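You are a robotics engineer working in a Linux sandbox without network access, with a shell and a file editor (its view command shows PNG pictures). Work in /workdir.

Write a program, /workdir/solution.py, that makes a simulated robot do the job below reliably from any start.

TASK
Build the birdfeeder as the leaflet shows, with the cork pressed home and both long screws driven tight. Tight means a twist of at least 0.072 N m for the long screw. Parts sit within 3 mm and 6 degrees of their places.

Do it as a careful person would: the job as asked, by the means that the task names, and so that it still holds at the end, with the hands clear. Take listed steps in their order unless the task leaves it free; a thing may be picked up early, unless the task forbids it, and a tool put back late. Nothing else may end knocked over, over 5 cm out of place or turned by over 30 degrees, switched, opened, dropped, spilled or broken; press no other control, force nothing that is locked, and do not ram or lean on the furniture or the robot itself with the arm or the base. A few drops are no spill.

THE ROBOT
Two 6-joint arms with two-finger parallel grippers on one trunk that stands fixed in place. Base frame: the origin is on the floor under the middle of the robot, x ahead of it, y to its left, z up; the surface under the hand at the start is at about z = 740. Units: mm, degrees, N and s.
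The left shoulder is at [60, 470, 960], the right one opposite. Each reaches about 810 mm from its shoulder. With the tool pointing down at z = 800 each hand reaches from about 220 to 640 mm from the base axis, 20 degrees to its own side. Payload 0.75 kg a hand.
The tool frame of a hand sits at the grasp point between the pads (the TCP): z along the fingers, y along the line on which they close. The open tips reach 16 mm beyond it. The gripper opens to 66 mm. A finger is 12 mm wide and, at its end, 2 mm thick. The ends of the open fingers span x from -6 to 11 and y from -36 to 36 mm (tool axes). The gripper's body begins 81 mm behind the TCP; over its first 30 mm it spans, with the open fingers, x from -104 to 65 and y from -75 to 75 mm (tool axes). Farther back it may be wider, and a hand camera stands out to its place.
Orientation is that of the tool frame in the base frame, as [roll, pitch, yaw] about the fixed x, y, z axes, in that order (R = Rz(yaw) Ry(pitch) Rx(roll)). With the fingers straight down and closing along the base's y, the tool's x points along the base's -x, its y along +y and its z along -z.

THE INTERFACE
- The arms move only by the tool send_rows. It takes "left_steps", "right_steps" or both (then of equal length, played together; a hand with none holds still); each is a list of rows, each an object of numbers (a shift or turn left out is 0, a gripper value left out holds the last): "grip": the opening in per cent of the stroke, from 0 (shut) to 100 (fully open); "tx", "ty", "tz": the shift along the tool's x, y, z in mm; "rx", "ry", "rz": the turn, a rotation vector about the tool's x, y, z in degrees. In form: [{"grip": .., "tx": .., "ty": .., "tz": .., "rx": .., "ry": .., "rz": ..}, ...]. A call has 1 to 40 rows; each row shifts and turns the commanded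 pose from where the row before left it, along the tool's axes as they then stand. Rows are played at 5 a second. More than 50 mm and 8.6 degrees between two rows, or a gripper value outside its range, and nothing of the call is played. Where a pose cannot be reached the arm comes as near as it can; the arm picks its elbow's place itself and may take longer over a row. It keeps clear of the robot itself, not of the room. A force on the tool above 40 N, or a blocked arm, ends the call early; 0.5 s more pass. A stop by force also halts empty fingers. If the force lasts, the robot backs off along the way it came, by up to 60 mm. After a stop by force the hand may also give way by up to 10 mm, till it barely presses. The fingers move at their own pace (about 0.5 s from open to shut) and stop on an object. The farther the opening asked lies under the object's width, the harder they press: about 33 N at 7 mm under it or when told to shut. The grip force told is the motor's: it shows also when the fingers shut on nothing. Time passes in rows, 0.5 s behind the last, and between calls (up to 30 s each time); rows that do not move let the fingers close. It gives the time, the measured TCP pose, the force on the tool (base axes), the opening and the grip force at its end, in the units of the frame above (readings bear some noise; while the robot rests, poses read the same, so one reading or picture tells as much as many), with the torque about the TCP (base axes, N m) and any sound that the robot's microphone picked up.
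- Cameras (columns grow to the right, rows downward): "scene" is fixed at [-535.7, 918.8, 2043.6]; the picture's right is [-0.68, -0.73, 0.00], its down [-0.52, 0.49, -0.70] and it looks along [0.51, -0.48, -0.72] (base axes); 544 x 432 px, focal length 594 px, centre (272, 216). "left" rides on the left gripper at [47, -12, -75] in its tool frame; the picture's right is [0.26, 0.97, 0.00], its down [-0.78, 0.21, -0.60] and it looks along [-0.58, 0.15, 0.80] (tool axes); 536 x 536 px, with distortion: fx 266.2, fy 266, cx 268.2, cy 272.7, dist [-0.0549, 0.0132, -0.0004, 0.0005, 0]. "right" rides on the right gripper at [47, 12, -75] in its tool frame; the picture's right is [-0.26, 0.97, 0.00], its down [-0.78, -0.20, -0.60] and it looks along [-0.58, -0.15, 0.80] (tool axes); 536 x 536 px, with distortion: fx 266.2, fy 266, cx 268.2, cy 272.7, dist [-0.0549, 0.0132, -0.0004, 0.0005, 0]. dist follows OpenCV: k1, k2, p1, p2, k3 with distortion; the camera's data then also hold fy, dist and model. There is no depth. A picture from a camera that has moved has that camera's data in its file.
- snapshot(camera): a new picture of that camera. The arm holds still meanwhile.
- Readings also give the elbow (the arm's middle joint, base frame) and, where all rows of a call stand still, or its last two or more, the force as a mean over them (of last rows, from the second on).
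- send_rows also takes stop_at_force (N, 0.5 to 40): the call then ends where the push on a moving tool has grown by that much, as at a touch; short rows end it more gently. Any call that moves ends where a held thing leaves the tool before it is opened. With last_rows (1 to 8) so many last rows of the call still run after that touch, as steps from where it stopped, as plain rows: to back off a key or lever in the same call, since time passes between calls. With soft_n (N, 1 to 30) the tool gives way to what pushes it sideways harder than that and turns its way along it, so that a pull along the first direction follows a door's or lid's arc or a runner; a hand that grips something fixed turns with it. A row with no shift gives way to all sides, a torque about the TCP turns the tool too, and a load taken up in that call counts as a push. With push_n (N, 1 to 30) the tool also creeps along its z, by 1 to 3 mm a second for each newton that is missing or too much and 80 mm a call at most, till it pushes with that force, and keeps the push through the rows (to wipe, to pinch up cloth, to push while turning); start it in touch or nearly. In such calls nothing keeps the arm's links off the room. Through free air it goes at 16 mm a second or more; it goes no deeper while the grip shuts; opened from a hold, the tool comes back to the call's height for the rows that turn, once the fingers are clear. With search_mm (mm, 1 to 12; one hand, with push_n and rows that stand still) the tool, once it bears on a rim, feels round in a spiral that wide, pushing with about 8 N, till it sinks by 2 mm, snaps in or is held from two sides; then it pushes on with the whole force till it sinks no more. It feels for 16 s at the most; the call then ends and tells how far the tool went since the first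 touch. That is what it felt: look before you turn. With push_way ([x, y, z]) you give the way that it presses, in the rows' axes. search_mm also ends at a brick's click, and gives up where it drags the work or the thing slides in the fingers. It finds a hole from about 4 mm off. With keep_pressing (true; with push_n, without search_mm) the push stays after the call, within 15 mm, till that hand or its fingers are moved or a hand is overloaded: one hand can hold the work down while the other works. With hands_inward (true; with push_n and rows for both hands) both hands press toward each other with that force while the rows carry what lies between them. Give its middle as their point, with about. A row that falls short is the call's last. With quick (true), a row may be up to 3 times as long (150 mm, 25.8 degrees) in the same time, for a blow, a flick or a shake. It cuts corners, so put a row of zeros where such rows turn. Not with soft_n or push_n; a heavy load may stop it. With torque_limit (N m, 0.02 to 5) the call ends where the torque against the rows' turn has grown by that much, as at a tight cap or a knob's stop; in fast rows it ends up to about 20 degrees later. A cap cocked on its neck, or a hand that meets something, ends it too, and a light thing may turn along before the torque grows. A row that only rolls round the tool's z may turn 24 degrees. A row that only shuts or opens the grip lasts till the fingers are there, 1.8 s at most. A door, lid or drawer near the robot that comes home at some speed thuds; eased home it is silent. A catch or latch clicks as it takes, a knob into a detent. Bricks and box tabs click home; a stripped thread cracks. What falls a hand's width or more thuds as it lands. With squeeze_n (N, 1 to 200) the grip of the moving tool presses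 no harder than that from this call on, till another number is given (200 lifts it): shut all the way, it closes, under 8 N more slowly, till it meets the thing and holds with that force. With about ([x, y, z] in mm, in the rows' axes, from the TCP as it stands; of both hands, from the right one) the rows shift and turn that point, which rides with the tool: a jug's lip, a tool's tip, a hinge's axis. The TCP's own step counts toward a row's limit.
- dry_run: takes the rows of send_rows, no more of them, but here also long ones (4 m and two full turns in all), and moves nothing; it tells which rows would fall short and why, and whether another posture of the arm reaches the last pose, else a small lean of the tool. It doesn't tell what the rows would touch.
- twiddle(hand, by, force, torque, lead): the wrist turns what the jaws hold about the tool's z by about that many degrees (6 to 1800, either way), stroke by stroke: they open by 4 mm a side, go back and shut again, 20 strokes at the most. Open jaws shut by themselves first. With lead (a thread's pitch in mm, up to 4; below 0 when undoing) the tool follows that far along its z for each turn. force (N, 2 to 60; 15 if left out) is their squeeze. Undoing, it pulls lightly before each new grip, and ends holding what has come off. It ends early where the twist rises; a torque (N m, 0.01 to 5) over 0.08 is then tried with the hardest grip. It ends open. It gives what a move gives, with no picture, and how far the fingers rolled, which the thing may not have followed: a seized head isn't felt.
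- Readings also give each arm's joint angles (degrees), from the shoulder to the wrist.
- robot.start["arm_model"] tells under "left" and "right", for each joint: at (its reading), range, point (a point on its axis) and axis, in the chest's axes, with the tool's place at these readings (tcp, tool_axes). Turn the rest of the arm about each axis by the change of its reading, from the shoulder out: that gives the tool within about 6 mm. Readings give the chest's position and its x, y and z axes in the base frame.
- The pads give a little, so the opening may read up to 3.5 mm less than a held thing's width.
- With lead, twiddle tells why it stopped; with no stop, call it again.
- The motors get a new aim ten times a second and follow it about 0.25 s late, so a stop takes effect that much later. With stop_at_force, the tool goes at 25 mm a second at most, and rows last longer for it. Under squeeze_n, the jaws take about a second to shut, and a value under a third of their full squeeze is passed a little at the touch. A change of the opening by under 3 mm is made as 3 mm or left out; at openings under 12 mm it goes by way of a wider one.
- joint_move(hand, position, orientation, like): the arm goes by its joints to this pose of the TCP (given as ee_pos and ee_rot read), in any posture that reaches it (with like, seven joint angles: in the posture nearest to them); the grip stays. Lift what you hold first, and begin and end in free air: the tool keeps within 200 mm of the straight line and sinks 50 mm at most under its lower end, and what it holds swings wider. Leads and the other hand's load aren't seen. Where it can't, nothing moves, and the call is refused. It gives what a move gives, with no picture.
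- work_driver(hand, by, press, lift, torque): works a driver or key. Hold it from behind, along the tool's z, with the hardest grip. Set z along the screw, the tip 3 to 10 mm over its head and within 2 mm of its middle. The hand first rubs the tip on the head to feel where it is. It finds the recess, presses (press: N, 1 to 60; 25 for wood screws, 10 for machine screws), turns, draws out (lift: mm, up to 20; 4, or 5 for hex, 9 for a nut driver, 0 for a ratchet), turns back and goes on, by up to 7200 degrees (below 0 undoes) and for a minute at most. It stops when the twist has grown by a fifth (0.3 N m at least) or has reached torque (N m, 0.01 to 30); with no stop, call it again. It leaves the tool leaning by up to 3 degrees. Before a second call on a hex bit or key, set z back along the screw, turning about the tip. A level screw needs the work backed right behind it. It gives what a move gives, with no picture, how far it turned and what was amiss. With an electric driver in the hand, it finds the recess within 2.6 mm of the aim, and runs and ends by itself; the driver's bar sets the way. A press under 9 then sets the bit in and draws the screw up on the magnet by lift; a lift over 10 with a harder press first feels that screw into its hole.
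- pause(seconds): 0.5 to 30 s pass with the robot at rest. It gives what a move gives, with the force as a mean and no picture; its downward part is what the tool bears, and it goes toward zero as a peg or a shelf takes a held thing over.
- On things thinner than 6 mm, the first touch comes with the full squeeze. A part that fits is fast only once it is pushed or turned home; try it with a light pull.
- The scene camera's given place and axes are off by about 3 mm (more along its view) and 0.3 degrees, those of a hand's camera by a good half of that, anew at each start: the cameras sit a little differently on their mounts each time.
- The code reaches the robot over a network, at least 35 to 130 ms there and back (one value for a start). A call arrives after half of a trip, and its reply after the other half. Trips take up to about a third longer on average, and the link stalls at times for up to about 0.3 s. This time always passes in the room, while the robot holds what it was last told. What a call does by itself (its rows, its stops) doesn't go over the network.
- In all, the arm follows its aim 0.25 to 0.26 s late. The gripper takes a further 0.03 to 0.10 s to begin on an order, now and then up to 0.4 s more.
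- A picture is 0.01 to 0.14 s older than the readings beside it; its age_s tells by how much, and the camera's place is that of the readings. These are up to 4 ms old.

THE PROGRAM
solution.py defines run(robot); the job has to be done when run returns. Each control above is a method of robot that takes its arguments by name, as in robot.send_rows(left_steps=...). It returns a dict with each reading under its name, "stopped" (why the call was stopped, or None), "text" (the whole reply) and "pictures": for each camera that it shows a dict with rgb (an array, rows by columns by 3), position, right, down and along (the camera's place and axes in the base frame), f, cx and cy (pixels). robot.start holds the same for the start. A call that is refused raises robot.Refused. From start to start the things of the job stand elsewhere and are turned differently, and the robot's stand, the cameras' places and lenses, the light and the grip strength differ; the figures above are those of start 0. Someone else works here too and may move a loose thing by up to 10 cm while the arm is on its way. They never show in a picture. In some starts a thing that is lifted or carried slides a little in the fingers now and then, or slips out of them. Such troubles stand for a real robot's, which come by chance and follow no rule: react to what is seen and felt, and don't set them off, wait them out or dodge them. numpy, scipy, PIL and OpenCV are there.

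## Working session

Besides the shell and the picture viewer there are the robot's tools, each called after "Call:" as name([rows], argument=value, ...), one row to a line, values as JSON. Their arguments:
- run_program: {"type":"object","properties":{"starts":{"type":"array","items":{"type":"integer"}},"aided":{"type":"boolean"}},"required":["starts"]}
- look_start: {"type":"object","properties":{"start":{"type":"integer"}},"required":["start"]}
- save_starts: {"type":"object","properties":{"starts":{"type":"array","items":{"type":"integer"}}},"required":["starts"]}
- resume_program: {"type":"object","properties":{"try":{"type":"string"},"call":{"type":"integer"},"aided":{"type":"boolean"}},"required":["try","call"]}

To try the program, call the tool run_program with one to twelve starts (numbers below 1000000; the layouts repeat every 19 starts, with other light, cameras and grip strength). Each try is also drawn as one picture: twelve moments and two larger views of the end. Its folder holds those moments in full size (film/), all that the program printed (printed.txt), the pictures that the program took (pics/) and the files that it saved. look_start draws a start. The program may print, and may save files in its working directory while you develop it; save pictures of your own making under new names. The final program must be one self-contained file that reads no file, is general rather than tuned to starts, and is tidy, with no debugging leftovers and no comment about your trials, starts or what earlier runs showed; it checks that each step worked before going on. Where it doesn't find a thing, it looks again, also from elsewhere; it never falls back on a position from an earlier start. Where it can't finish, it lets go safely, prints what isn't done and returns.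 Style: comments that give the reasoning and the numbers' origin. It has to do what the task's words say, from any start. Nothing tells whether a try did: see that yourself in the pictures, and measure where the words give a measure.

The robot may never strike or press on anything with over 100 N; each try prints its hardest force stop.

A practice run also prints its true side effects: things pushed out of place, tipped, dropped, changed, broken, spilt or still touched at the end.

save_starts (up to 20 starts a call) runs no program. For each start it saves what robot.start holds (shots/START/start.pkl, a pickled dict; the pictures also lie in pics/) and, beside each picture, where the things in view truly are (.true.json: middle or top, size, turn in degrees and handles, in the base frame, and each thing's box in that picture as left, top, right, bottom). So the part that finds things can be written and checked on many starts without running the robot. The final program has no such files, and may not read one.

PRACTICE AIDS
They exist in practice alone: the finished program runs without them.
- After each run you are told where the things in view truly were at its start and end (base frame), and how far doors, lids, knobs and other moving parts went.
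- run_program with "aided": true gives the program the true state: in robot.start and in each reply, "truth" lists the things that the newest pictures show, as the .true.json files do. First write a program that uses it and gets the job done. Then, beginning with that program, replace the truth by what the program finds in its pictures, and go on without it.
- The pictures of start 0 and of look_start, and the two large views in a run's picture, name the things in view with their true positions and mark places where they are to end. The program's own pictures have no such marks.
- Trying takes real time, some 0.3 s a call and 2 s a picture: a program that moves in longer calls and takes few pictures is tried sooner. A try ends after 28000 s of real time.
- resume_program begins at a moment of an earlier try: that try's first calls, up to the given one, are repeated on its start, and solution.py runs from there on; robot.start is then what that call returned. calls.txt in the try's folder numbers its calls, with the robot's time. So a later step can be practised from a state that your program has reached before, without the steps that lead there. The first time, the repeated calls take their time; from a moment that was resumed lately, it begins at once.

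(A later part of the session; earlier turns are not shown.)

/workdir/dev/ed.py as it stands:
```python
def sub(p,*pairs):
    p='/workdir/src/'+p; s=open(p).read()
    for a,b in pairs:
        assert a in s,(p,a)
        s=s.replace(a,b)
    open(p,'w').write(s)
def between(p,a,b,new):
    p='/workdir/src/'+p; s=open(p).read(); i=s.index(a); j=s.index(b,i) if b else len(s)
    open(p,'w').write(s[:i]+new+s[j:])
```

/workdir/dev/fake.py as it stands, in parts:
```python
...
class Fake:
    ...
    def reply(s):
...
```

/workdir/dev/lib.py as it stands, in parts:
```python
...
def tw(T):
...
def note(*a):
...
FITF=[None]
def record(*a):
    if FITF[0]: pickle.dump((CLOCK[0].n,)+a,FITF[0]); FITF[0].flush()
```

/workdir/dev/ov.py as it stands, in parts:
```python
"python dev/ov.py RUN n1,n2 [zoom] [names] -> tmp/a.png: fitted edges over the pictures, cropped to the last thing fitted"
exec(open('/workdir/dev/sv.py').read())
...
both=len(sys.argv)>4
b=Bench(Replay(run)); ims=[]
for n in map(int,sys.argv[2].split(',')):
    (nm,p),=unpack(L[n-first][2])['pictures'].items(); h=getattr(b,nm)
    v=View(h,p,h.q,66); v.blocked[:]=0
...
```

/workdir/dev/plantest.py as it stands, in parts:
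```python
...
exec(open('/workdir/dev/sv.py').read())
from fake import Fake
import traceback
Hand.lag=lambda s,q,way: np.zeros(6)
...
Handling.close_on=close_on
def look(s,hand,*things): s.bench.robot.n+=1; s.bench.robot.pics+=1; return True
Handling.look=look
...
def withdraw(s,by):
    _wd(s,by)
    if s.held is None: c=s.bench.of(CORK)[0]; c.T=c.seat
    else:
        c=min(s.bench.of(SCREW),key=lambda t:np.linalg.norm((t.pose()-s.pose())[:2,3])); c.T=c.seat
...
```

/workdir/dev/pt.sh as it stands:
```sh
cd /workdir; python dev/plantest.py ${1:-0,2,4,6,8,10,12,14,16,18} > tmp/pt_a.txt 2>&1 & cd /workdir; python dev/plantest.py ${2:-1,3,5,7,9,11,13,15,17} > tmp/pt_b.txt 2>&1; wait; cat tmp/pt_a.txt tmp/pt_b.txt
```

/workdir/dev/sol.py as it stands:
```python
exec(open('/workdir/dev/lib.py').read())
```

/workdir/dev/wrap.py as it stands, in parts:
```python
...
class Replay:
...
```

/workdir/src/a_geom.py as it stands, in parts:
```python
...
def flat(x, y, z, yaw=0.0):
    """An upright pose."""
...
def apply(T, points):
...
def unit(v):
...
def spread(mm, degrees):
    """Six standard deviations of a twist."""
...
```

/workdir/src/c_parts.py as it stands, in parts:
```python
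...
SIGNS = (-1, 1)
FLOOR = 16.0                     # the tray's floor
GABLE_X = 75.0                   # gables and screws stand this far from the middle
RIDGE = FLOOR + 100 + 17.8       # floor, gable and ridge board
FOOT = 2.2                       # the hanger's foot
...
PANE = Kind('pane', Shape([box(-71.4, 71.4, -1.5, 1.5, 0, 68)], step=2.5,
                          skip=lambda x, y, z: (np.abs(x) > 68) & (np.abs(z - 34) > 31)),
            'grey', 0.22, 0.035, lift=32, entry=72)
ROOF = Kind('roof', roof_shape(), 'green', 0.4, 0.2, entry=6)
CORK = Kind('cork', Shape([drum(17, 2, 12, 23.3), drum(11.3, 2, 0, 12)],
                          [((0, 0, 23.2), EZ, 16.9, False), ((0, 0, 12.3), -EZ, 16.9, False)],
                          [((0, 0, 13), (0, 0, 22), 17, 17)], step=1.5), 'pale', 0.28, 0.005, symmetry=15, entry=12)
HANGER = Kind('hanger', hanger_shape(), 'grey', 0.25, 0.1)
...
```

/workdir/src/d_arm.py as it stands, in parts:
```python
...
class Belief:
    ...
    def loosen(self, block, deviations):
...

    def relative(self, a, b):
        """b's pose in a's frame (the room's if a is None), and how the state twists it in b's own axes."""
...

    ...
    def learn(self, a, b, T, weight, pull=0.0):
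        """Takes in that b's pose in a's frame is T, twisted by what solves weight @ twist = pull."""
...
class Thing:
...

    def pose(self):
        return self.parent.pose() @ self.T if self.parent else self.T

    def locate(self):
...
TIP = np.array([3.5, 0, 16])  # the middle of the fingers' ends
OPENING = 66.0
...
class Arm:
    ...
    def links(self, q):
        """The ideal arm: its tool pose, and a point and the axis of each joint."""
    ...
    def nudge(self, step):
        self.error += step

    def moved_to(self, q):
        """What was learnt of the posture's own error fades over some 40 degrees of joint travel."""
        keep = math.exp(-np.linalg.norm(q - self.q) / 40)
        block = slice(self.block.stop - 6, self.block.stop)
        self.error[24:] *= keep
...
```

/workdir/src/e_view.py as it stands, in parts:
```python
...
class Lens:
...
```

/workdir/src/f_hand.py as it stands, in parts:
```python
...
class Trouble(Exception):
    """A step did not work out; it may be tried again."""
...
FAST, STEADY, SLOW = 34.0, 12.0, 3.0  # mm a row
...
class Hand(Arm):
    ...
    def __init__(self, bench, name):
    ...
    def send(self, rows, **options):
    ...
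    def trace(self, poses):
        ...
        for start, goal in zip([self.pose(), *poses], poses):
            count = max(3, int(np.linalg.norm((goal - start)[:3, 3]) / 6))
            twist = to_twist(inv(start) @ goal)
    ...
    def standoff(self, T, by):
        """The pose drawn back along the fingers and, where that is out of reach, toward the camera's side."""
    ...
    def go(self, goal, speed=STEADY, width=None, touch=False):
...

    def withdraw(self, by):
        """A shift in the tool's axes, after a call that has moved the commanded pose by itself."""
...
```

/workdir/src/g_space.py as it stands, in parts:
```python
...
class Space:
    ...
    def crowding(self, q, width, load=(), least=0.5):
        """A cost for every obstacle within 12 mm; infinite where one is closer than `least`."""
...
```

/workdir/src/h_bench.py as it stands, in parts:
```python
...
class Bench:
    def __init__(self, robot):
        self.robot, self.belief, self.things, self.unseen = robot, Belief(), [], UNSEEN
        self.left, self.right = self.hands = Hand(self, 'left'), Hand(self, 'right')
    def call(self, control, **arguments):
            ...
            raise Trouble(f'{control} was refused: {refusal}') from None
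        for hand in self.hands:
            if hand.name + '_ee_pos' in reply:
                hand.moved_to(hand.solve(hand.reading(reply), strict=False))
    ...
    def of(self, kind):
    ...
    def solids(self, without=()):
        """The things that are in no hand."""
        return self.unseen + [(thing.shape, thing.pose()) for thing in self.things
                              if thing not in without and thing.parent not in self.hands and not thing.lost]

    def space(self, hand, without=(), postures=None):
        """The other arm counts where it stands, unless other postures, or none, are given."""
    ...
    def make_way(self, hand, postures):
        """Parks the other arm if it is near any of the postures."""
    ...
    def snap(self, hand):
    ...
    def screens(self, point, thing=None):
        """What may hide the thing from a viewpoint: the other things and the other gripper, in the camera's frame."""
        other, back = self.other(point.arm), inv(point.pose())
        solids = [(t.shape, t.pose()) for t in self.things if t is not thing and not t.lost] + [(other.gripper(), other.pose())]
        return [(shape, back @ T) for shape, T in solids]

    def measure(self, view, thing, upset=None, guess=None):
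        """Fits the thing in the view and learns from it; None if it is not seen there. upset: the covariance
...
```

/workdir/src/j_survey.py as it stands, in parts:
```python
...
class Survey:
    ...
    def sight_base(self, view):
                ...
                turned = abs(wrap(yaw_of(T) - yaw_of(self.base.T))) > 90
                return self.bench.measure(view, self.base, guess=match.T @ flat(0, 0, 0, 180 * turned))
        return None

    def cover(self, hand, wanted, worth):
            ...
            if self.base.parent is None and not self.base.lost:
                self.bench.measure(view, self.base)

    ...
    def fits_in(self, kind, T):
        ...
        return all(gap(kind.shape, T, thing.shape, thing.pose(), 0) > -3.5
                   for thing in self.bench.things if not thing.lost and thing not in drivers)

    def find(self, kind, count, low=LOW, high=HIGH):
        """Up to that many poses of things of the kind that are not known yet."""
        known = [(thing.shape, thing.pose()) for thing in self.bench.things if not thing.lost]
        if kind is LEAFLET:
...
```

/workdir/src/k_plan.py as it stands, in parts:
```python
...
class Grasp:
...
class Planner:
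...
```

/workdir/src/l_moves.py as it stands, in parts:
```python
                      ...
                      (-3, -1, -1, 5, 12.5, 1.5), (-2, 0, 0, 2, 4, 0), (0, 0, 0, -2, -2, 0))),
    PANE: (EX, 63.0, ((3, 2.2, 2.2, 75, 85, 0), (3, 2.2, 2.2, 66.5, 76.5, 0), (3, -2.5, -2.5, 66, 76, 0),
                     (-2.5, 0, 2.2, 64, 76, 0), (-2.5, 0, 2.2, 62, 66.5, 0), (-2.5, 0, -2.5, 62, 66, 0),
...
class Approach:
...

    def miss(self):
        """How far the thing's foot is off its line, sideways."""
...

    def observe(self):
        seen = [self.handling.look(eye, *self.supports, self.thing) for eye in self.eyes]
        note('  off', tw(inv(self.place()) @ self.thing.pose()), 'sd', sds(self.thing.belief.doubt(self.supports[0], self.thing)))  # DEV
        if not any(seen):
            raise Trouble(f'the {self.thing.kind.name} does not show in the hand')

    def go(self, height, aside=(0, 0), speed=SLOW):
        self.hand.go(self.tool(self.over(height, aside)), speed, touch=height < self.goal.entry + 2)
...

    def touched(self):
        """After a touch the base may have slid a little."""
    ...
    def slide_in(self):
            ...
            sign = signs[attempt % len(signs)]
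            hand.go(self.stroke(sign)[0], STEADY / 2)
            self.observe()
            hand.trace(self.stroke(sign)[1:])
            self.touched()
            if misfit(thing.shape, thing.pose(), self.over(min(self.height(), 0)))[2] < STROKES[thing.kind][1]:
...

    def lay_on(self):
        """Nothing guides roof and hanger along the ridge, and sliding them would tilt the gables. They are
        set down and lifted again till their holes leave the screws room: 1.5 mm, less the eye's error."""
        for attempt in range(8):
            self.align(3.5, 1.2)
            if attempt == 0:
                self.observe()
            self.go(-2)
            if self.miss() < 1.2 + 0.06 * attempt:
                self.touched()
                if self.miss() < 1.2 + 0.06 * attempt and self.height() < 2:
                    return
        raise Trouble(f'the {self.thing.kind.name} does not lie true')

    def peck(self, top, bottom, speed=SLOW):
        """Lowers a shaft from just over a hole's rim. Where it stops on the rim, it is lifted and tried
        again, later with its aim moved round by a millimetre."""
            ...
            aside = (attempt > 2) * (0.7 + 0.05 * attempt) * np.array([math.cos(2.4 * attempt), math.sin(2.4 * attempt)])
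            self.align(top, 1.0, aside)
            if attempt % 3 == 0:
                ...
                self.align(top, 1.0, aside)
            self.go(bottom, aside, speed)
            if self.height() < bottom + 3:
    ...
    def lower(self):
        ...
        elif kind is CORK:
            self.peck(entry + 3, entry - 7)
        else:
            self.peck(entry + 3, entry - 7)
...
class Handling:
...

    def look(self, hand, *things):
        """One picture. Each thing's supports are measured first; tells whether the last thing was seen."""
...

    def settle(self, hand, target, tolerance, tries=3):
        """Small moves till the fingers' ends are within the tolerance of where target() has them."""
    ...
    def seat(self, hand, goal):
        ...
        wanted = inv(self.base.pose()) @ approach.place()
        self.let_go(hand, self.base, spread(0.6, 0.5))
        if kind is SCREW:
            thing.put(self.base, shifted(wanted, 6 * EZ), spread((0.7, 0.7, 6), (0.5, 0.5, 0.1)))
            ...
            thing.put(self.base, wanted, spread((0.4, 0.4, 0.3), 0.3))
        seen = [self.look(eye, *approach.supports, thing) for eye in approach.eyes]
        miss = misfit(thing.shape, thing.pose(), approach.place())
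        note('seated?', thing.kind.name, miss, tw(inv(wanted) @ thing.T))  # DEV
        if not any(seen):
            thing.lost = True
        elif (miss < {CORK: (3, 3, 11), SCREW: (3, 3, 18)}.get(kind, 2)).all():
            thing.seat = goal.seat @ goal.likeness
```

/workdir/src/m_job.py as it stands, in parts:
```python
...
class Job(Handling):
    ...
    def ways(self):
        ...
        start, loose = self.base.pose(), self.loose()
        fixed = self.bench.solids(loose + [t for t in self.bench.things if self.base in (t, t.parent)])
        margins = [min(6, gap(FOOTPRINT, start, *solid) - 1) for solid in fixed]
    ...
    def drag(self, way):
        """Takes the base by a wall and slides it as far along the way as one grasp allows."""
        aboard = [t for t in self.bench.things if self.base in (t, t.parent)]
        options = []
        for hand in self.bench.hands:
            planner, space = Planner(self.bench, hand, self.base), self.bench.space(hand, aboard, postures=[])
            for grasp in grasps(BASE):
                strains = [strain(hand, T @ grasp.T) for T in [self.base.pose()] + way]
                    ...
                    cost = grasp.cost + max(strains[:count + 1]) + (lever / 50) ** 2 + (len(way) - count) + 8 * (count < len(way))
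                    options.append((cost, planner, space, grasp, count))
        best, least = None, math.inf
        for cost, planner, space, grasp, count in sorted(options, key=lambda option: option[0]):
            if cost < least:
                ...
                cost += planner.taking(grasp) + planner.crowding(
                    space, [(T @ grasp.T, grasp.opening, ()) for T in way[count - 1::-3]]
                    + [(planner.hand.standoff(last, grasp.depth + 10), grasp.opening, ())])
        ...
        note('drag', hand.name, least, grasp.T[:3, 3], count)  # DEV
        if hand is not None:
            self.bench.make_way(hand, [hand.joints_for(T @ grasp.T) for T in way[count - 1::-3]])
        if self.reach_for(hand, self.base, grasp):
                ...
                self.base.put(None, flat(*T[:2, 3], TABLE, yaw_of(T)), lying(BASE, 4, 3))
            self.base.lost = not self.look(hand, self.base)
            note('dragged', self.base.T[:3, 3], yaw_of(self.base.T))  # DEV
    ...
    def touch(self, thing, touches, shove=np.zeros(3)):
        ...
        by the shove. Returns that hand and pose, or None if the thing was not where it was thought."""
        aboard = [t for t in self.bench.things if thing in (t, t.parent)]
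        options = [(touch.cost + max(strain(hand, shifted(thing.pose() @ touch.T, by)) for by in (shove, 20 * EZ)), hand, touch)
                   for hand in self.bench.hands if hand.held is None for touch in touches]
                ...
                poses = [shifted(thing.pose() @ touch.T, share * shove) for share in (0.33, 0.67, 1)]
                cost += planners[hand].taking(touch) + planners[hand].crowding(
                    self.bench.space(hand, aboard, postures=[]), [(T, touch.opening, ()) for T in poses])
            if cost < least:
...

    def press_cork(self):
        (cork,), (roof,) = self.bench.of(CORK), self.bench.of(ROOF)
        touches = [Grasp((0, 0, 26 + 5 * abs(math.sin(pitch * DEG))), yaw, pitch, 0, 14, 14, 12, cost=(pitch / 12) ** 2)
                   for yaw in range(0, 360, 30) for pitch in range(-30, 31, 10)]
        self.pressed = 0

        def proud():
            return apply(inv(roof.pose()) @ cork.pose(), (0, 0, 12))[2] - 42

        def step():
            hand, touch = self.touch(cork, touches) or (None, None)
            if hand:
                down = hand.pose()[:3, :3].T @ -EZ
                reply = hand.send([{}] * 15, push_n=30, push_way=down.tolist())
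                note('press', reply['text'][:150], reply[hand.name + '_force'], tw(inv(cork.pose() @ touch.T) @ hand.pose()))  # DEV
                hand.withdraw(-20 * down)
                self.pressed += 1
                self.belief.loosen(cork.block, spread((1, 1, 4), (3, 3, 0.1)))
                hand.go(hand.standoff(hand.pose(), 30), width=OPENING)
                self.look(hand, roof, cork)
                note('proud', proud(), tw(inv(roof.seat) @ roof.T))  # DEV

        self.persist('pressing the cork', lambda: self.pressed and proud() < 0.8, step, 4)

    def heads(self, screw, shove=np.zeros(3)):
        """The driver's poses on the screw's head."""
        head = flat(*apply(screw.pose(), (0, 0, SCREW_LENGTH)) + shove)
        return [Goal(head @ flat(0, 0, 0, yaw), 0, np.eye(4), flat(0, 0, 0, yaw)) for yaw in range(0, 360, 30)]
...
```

View /workdir/tmp/a.png

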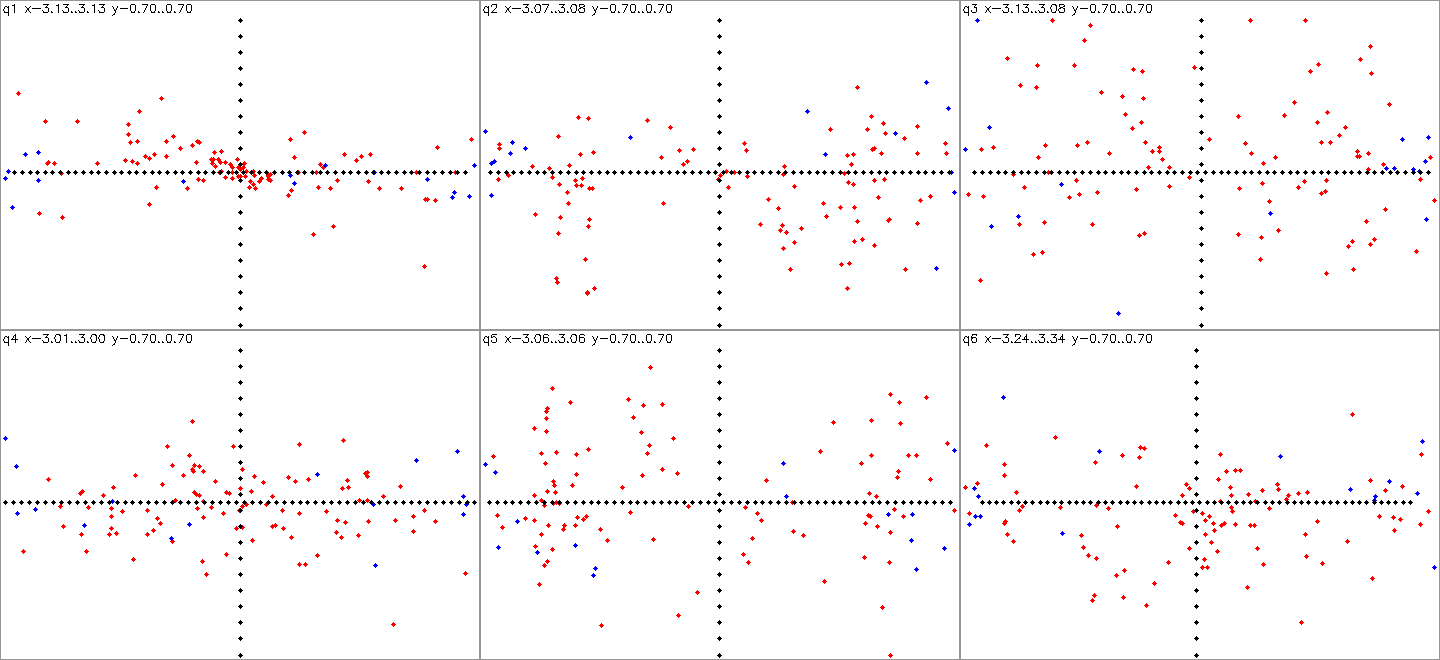

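```bash
cd /workdir && python - <<'EOF'
exec(open('dev/ed.py').read())
sub('c_parts.py',("RIDGE = FLOOR + 100 + 17.8 ","RIDGE = FLOOR + 100 + 18.2 "))
sub('d_arm.py',
("""    def relative(self, a, b):""","""    def state(self):
        return self.P.copy(), [member.estimate() for member in self.members]

    def restore(self, state):
        self.P = state[0].copy()
        for member, estimate in zip(self.members, state[1]):
            member.estimate(estimate)

    def relative(self, a, b):"""),
("""    def pose(self):
        return self.parent.pose() @ self.T if self.parent else self.T
""","""    def estimate(self, T=None):
        self.T = self.T if T is None else T
        return self.T

    def carriers(self):
        \"\"\"Itself, and all that it rests in.\"\"\"
        return [self] + (self.parent.carriers() if isinstance(self.parent, Thing) else [self.parent])

    def missing(self):
        return any(isinstance(carrier, Thing) and carrier.lost for carrier in self.carriers())

    def pose(self):
        return self.parent.pose() @ self.T if self.parent else self.T
"""),
("""        self.error += step
""","""        self.error += step

    def estimate(self, error=None):
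        self.error = self.error if error is None else error.copy()
        return self.error.copy()
"""))
sub('h_bench.py',
("""        return self.unseen + [(thing.shape, thing.pose()) for thing in self.things
                              if thing not in without and thing.parent not in self.hands and not thing.lost]""",
"""        return self.unseen + [(thing.shape, thing.pose()) for thing in self.things
                              if not thing.missing() and not {*thing.carriers()} & {*without, *self.hands}]"""),
('"""The things that are in no hand."""','"""The things that are in no hand, but for those named and what rests in them."""'),
("if t is not thing and not t.lost]","if t is not thing and not t.missing()]"),
("    def __init__(self, robot):\n","    heard = ''\n\n    def __init__(self, robot):\n"),
("""        for hand in self.hands:
            if hand.name""","""        self.heard += reply.get('heard') or ''
        if reply.get('heard'): note('heard', reply['heard'])  # DEV
        for hand in self.hands:
            if hand.name"""))
between('h_bench.py','    def measure(',None,'''    def match(self, view, thing, guess=None):
        """The thing's fit in the view; None if it does not show there."""
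        expected, doubt = self.belief.relative(view, thing)[0], self.belief.doubt(view, thing)
        match = view.match(thing.shape, expected, doubt, self.screens(view, thing), guess, 8 if guess is None else 12)
        return match if match and match.support >= thing.kind.least and match.length >= 30 else None

    def absorb(self, views, thing, guess=None):
        """Learns from each view in turn; tells how many pixels of edge then fit in all."""
        matches = []
        for view in views:
            matches.append(self.match(view, thing, guess))
            if matches[-1]:
                self.belief.learn(view, thing, matches[-1].T, matches[-1].weight, matches[-1].pull)
        matches[:-1] = [match and self.match(view, thing) for view, match in zip(views, matches[:-1])]
        return sum(match.length for match in matches if match)

    def measure(self, views, thing, upset=None):
        """Learns from the views; tells whether they show the thing. upset: the covariance of a disturbance
        that it may have had, which is believed only if it brings clearly more edges to fit."""
        before, was = self.belief.state(), [self.belief.relative(view, thing)[0] for view in views]
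        length = self.absorb(views, thing)
        needed, best = 1.12 * length + 15 if thing.seat is None else 1.2 * length + 40, self.belief.state()
        steady = length  # DEV
        for first in range(0 if upset is None else len(views)):
            self.belief.restore(before)
            self.belief.loosen(thing.block, upset)
            moved = self.absorb(views[first:] + views[:first], thing)
            if moved > needed:
                length, needed, best = moved, moved, self.belief.state()
        self.belief.restore(best)
        note('  see', ''.join(view.arm.name[0] for view in views), thing.kind.name, 'MOVED %d >' % steady if steady != length else '', int(length), tw(inv(was[0]) @ self.belief.relative(views[0], thing)[0]))  # DEV
        for k, view in enumerate(views): record(len(views) - 1 - k, thing.kind.name, was[k], self.belief.relative(view, thing)[0])  # DEV
        return length > 0
''')
sub('h_bench.py',("before, was = self.belief.state(), [self.belief.relative(view, thing)[0] for view in views]\n","before = self.belief.state()\n        was = [self.belief.relative(view, thing)[0] for view in views]  # DEV\n"))
sub('j_survey.py',
("return self.bench.measure(view, self.base, guess=match.T @ flat(0, 0, 0, 180 * turned))\n        return None","return self.bench.absorb([view], self.base, match.T @ flat(0, 0, 0, 180 * turned)) > 0\n        return False"),
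("self.bench.measure(view, self.base)","self.bench.absorb([view], self.base)"),
("if not thing.lost and thing not in drivers","if not thing.missing() and thing not in drivers"),
("for thing in self.bench.things if not thing.lost]","for thing in self.bench.things if not thing.missing()]"))
between('l_moves.py','    def look(','    def settle(','''    def look(self, eyes, *things):
        """A picture from each of these hands. What a thing rests in is measured before it; tells whether the
        last thing was seen."""
        views = [self.bench.snap(hand) for hand in eyes]
        order = [carrier for thing in things for carrier in reversed(thing.carriers()) if isinstance(carrier, Thing)]
        return {thing: self.bench.measure(views, thing, self.upset(thing)) for thing in dict.fromkeys(order)}[things[-1]]

''')
import re
for p in ('src/l_moves.py','src/m_job.py'):
    s=open(p).read(); s=s.replace('self.look(hand, ','self.look([hand], '); open(p,'w').write(s)
between('l_moves.py','    PANE: (EX','}\n','''    # A gable tips before the pane slides up its shoulder. So each end passes over the groove's outer lip
    # (70 mm), meets the higher inner one (72 mm) and goes down; had it been too high, it slides in downhill.
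    PANE: (EX, 63.0, ((3, 3, 3, 75, 85, 0), (3, 3, 3, 71, 81, 0), (3, -4, -4, 70.7, 80.7, 0), (3, -3, -3, 66, 76, 0),
                      (3, 2.5, 2.5, 65.5, 75.5, 0), (-2.5, 0, 3, 63, 75, 0), (-2.5, 0, 3, 62, 71, 0), (-2.5, 0, -4, 62, 70.7, 0),
                      (-2, 0, -3, 61, 66, 0), (-2, 0, 2.5, 60, 65.5, 0), (0, 0, 0, 57, 57, 0))),
''')
sub('f_hand.py',("count = max(3, int(np.linalg.norm((goal - start)[:3, 3]) / 6))","count = 2 if np.linalg.norm((goal - start)[:2, 3]) < 3 else 3"),
("    def withdraw(",'''    def firm_way(self):
        """The way to aim so that the springy joints press straight down, in the tool's axes."""
        T, points, axes = self.links(self.q)
        moves = np.cross(axes, apply(T, TIP) - points)
        return T[:3, :3].T @ unit(-(self.SAG * moves[:, 2]) @ moves)

    def withdraw('''))
sub('l_moves.py',
("""        seen = [self.handling.look(eye, *self.supports, self.thing) for eye in self.eyes]
""","""        seen = self.handling.look(self.eyes, *self.supports, self.thing)
"""),
("if not any(seen):\n            raise","if not seen:\n            raise"),
("seen = [self.look(eye, *approach.supports, thing) for eye in approach.eyes]","seen = self.look(approach.eyes, *approach.supports, thing)"),
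("if not any(seen):","if not seen:"),
("""        self.let_go(hand, self.base, spread(0.6, 0.5))
""","""        self.let_go(hand, approach.supports[-1] if kind is CORK else self.base, spread(0.6, 0.5))
"""),
("note('seated?', thing.kind.name, miss, tw(inv(wanted) @ thing.T))","note('seated?', thing.kind.name, miss, tw(inv(self.base.pose() @ goal.seat @ goal.likeness) @ thing.pose()))"),
(".get(kind, 2)).all()",".get(kind, 2.5)).all()"),
("""            hand.go(self.stroke(sign)[0], STEADY / 2)
            self.observe()
""","""            hand.go(self.stroke(sign)[0], STEADY / 2)
            self.observe()
            self.handling.settle(hand, lambda: self.stroke(sign)[0], 1.8, 2)
"""))
between('l_moves.py','    def miss(self):','    def observe(','''    def miss(self, aside=(0, 0)):
        """How far the thing's tip, or the worse of its screw holes, is off its line."""
        points = [(s * GABLE_X * (self.thing.kind in (ROOF, HANGER)), 0, 0) for s in SIGNS]
        return np.linalg.norm((apply(self.thing.pose(), points) - apply(self.over(0, aside), points))[:, :2], axis=1).max()

''')
between('l_moves.py','    def go(self, height','    def touched(','''    def go(self, height, aside=(0, 0), speed=SLOW, touch=True):
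        self.hand.go(self.tool(self.over(height, aside)), speed, touch=touch)
        note('  go', height, tw(inv(self.over(height)) @ self.thing.pose()))  # DEV

    def align(self, height, tolerance, aside=(0, 0)):
        """Up to three moves through free air, each of which also improves the hand's trim."""
        for _ in range(3):
            if abs(self.height() - height) < 2.5 and self.miss(aside) < tolerance:
                return
            self.go(height, aside, touch=False)

''')
between('l_moves.py','    def lay_on(','    def peck(','''    def lay_on(self):
        """Nothing guides roof and hanger along the ridge, and sliding them would tilt the gables. They are
        set down and lifted again till their holes are within the screws' play, 1.5 mm, of their line."""
        self.go(5, touch=False)
        self.observe()
        for attempt in range(8):
            tolerance = 1.4 + 0.1 * attempt
            self.align(4, tolerance)
            self.go(-2)
            if self.miss() < tolerance:
                self.touched()
                if self.miss() < tolerance + 0.2 and self.height() < 2.5:
                    return
        raise Trouble(f'the {self.thing.kind.name} does not lie true')

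''')
sub('l_moves.py',("self.peck(entry + 3, entry - 7)\n        else","self.peck(entry + 3, entry - 7, 2.0)\n        else"),
("def peck(self, top, bottom, speed=SLOW):","def peck(self, top, bottom, tolerance=1.2):"),("self.align(top, 1.0, aside)","self.align(top, tolerance, aside)"),
("self.go(bottom, aside, speed)","self.go(bottom, aside)"))
sub('m_job.py',
("""        aboard = [t for t in self.bench.things if self.base in (t, t.parent)]
""",""),("self.bench.space(hand, aboard, postures=[])\n            for grasp","self.bench.space(hand, [self.base], postures=[])\n            for grasp"),
("""        aboard = [t for t in self.bench.things if thing in (t, t.parent)]
""",""),("""planners[hand].crowding(
                    self.bench.space(hand, aboard, postures=[]), [(T, touch.opening, ()) for T in poses])""","planners[hand].crowding(planners[hand].after, [(T, touch.opening, ()) for T in poses])"),
("loose + [t for t in self.bench.things if self.base in (t, t.parent)]","loose + [self.base]"),
("planner, space = Planner(self.bench, hand, self.base), self.bench.space(hand, [self.base], postures=[])","planner = Planner(self.bench, hand, self.base)"),
("options.append((cost, planner, space, grasp, count))","options.append((cost, planner, grasp, count))"),
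("for cost, planner, space, grasp, count in","for cost, planner, grasp, count in"),
("                    space, [(T @","                    planner.after, [(T @"),
("""        if hand is not None:
            self.bench.make_way(hand, [hand""","""        self.bench.make_way(hand, [hand"""))
between('m_job.py','    def press_cork(','    def heads(','''    def press_cork(self):
        """It snaps as it goes home. Should it not, the press is made harder and the eye has to tell."""
        (cork,), (roof,) = self.bench.of(CORK), self.bench.of(ROOF)
        touches = [Grasp((0, 0, 26 + 5 * abs(math.sin(pitch * DEG))), yaw, pitch, 0, 14, 14, 12, cost=(pitch / 12) ** 2)
                   for yaw in range(0, 360, 30) for pitch in range(-30, 31, 10)]
        presses = []

        def home():
            return presses and cork.T[2, 3] < 31.6 and ('snap' in self.bench.heard or len(presses) > 2)

        def step():
            hand, touch = self.touch(cork, touches) or (None, None)
            if hand:
                way = hand.firm_way()
                for force in (16, 30):
                    if 'snap' not in self.bench.heard or not presses:
                        presses.append(hand.send([{}] * 10, push_n=force, push_way=way.tolist()))
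                        note('press', force, presses[-1]['stopped'], presses[-1][hand.name + '_force'], tw(inv(cork.pose() @ touch.T) @ hand.pose()))  # DEV
                hand.withdraw(-25 * way)
                self.belief.loosen(cork.block, spread((1, 1, 3), (3, 3, 0.1)))
                hand.go(hand.standoff(hand.pose(), 30), width=OPENING)
                self.look([hand], cork)
                note('pressed', cork.T[:3, 3], tw(inv(roof.seat) @ roof.T))  # DEV

        self.persist('pressing the cork', home, step, 4)

''')
s=open('dev/lib.py').read()
s=s.replace("def record(*a):\n    if FITF[0]: pickle.dump((CLOCK[0].n,)+a,FITF[0])","def record(back,*a):\n    if FITF[0]: pickle.dump((CLOCK[0].n-back,)+a,FITF[0])")
open('dev/lib.py','w').write(s)
s=open('dev/ov.py').read()
s=s.replace("b=Bench(Replay(run)); ims=[]","from fake import Fake\nb=Bench(Fake(globals(),0)); ims=[]").replace("h=getattr(b,nm)","h=getattr(b,nm); h.lens=Lens(p)")
open('dev/ov.py','w').write(s)
s=open('dev/plantest.py').read()
s=s.replace("def look(s,hand,*things): s.bench.robot.n+=1; s.bench.robot.pics+=1;","def look(s,eyes,*things): s.bench.robot.n+=len(eyes); s.bench.robot.pics+=len(eyes);").replace("c.T=c.seat\n    else","c.T=pose((0,0,30.5)); s.bench.heard='snap'\n    else")
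open('dev/plantest.py','w').write(s)
EOF
bash dev/pt.sh 1 0
```

```text
1 ok set() calls 403 pics 158 sim 859 cpu 9 wedl7 perl5 perl8 gabl0 gabl1 panl0 panl0 roor1 corr5 hanr3 scrr3 scrr4 drir2 drir1 ["1.00 [338. 30.] ['wedge']"]
0 ok set() calls 439 pics 163 sim 1005 cpu 14 wedr3 corl2 perl6 perl8 gabl0 gabl1 panl0 panl0 roor1 corl2 hanr4 scrr3 scrr4 drir2 drir1 ["5.23 [338. 30.] ['wedge', 'cork']"]
```

Call:
resume_program(try="015_start20", call=203, aided=true)

```text
start 20: the program ran to its end; ended at 967 s after 205 calls; force stops 0; side effects: none; picture: runs/017_start20/film.png
truly, at the start (base frame, mm): feeder base middle [467.0, 62.0, 754.0], turned 90.0 degrees; seed wedge middle [246.0, 108.0, 756.0], turned -82.0 degrees; feeder gable middle [495.0, 433.0, 790.0], turned -121.0 degrees; clear pane middle [460.0, 265.0, 782.0], turned -90.0 degrees; feeder perch middle [261.0, 302.0, 746.0], turned -89.0 degrees; feeder gable middle [364.0, 489.0, 790.0], turned -107.0 degrees; clear pane middle [520.0, 265.0, 782.0], turned -90.0 degrees; feeder perch middle [390.0, 337.0, 746.0], turned -88.0 degrees; green feeder roof middle [312.0, -206.0, 761.0], turned -90.0 degrees; feeder hanger middle [444.0, -233.0, 771.0], turned -96.0 degrees; filler cork middle [489.0, -102.0, 752.0], turned 147.0 degrees; long screw middle [530.0, -160.0, 812.0], turned -90.0 degrees; long screw middle [530.0, -210.0, 812.0], turned -90.0 degrees; electric cross screwdriver middle [529.0, -333.0, 899.0], turned -90.0 degrees; cross screwdriver middle [530.0, -416.0, 841.0], turned -90.0 degrees; leaflet middle [749.0, 279.0, 873.0], turned -100.0 degrees
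truly, at the end (base frame, mm): feeder base middle [339.0, 38.0, 754.0], turned 91.0 degrees; seed wedge middle [339.0, 38.0, 772.0], turned -89.0 degrees; feeder gable middle [338.0, 120.0, 807.0], turned -89.0 degrees; clear pane middle [374.0, 39.0, 807.0], turned 90.0 degrees; feeder perch middle [245.0, 37.0, 756.0], turned 91.0 degrees; feeder gable middle [340.0, -45.0, 807.0], turned 91.0 degrees; clear pane middle [302.0, 39.0, 807.0], turned -90.0 degrees; feeder perch middle [433.0, 38.0, 756.0], turned 91.0 degrees; green feeder roof middle [312.0, -206.0, 761.0], turned -90.0 degrees; feeder hanger middle [444.0, -233.0, 771.0], turned -96.0 degrees; filler cork middle [489.0, -102.0, 752.0], turned 147.0 degrees; long screw middle [530.0, -160.0, 812.0], turned -90.0 degrees; long screw middle [530.0, -210.0, 812.0], turned -90.0 degrees; electric cross screwdriver middle [529.0, -333.0, 899.0], turned -90.0 degrees; leaflet middle [749.0, 279.0, 873.0], turned -100.0 degrees
truly, parts that move: electric cross screwdriver shaft turns from 0 (shut) to 360 (open) degrees: 0 at the start, 0 to 0 on the way, 0 at the end; way bar (green end pushed in: it drives in; red: o slides from -5 (shut) to 5 (open) mm: 5 at the start, 5 to 5 on the way, 5 at the end
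the pane: the pane sticks
the pane: the pane sticks
the pane: the pane sticks
the pane: the pane sticks
Traceback (most recent call last):
  File "/workdir/dev/harness.py", line 38, in run
    try: (main or (lambda j: j.run() if hasattr(j,'run') else j.build()))(job)
         ~~~~~~~~~~~~~~~~~~~~~~~~~~~~~~~~~~~~~~~~~~~~~~~~~~~~~~~~~~~~~~~~^^^^^
  File "/workdir/dev/harness.py", line 38, in <lambda>
    try: (main or (lambda j: j.run() if hasattr(j,'run') else j.build()))(job)
                                                              ~~~~~~~^^
  File "/workdir/src/m_job.py", line 310, in build
    self.fit(kind)
    ~~~~~~~~^^^^^^
  File "/workdir/src/m_job.py", line 91, in fit
    self.persist(f'the {kind.name}', lambda: thing.seat is not None, step)
    ~~~~~~~~~~~~^^^^^^^^^^^^^^^^^^^^^^^^^^^^^^^^^^^^^^^^^^^^^^^^^^^^^^^^^^
  File "/workdir/src/m_job.py", line 67, in persist
    raise Trouble(f'gave up on {what}')
sol.Trouble: gave up on the pane

calls 408 sim 966 real 512 cpu 37
```

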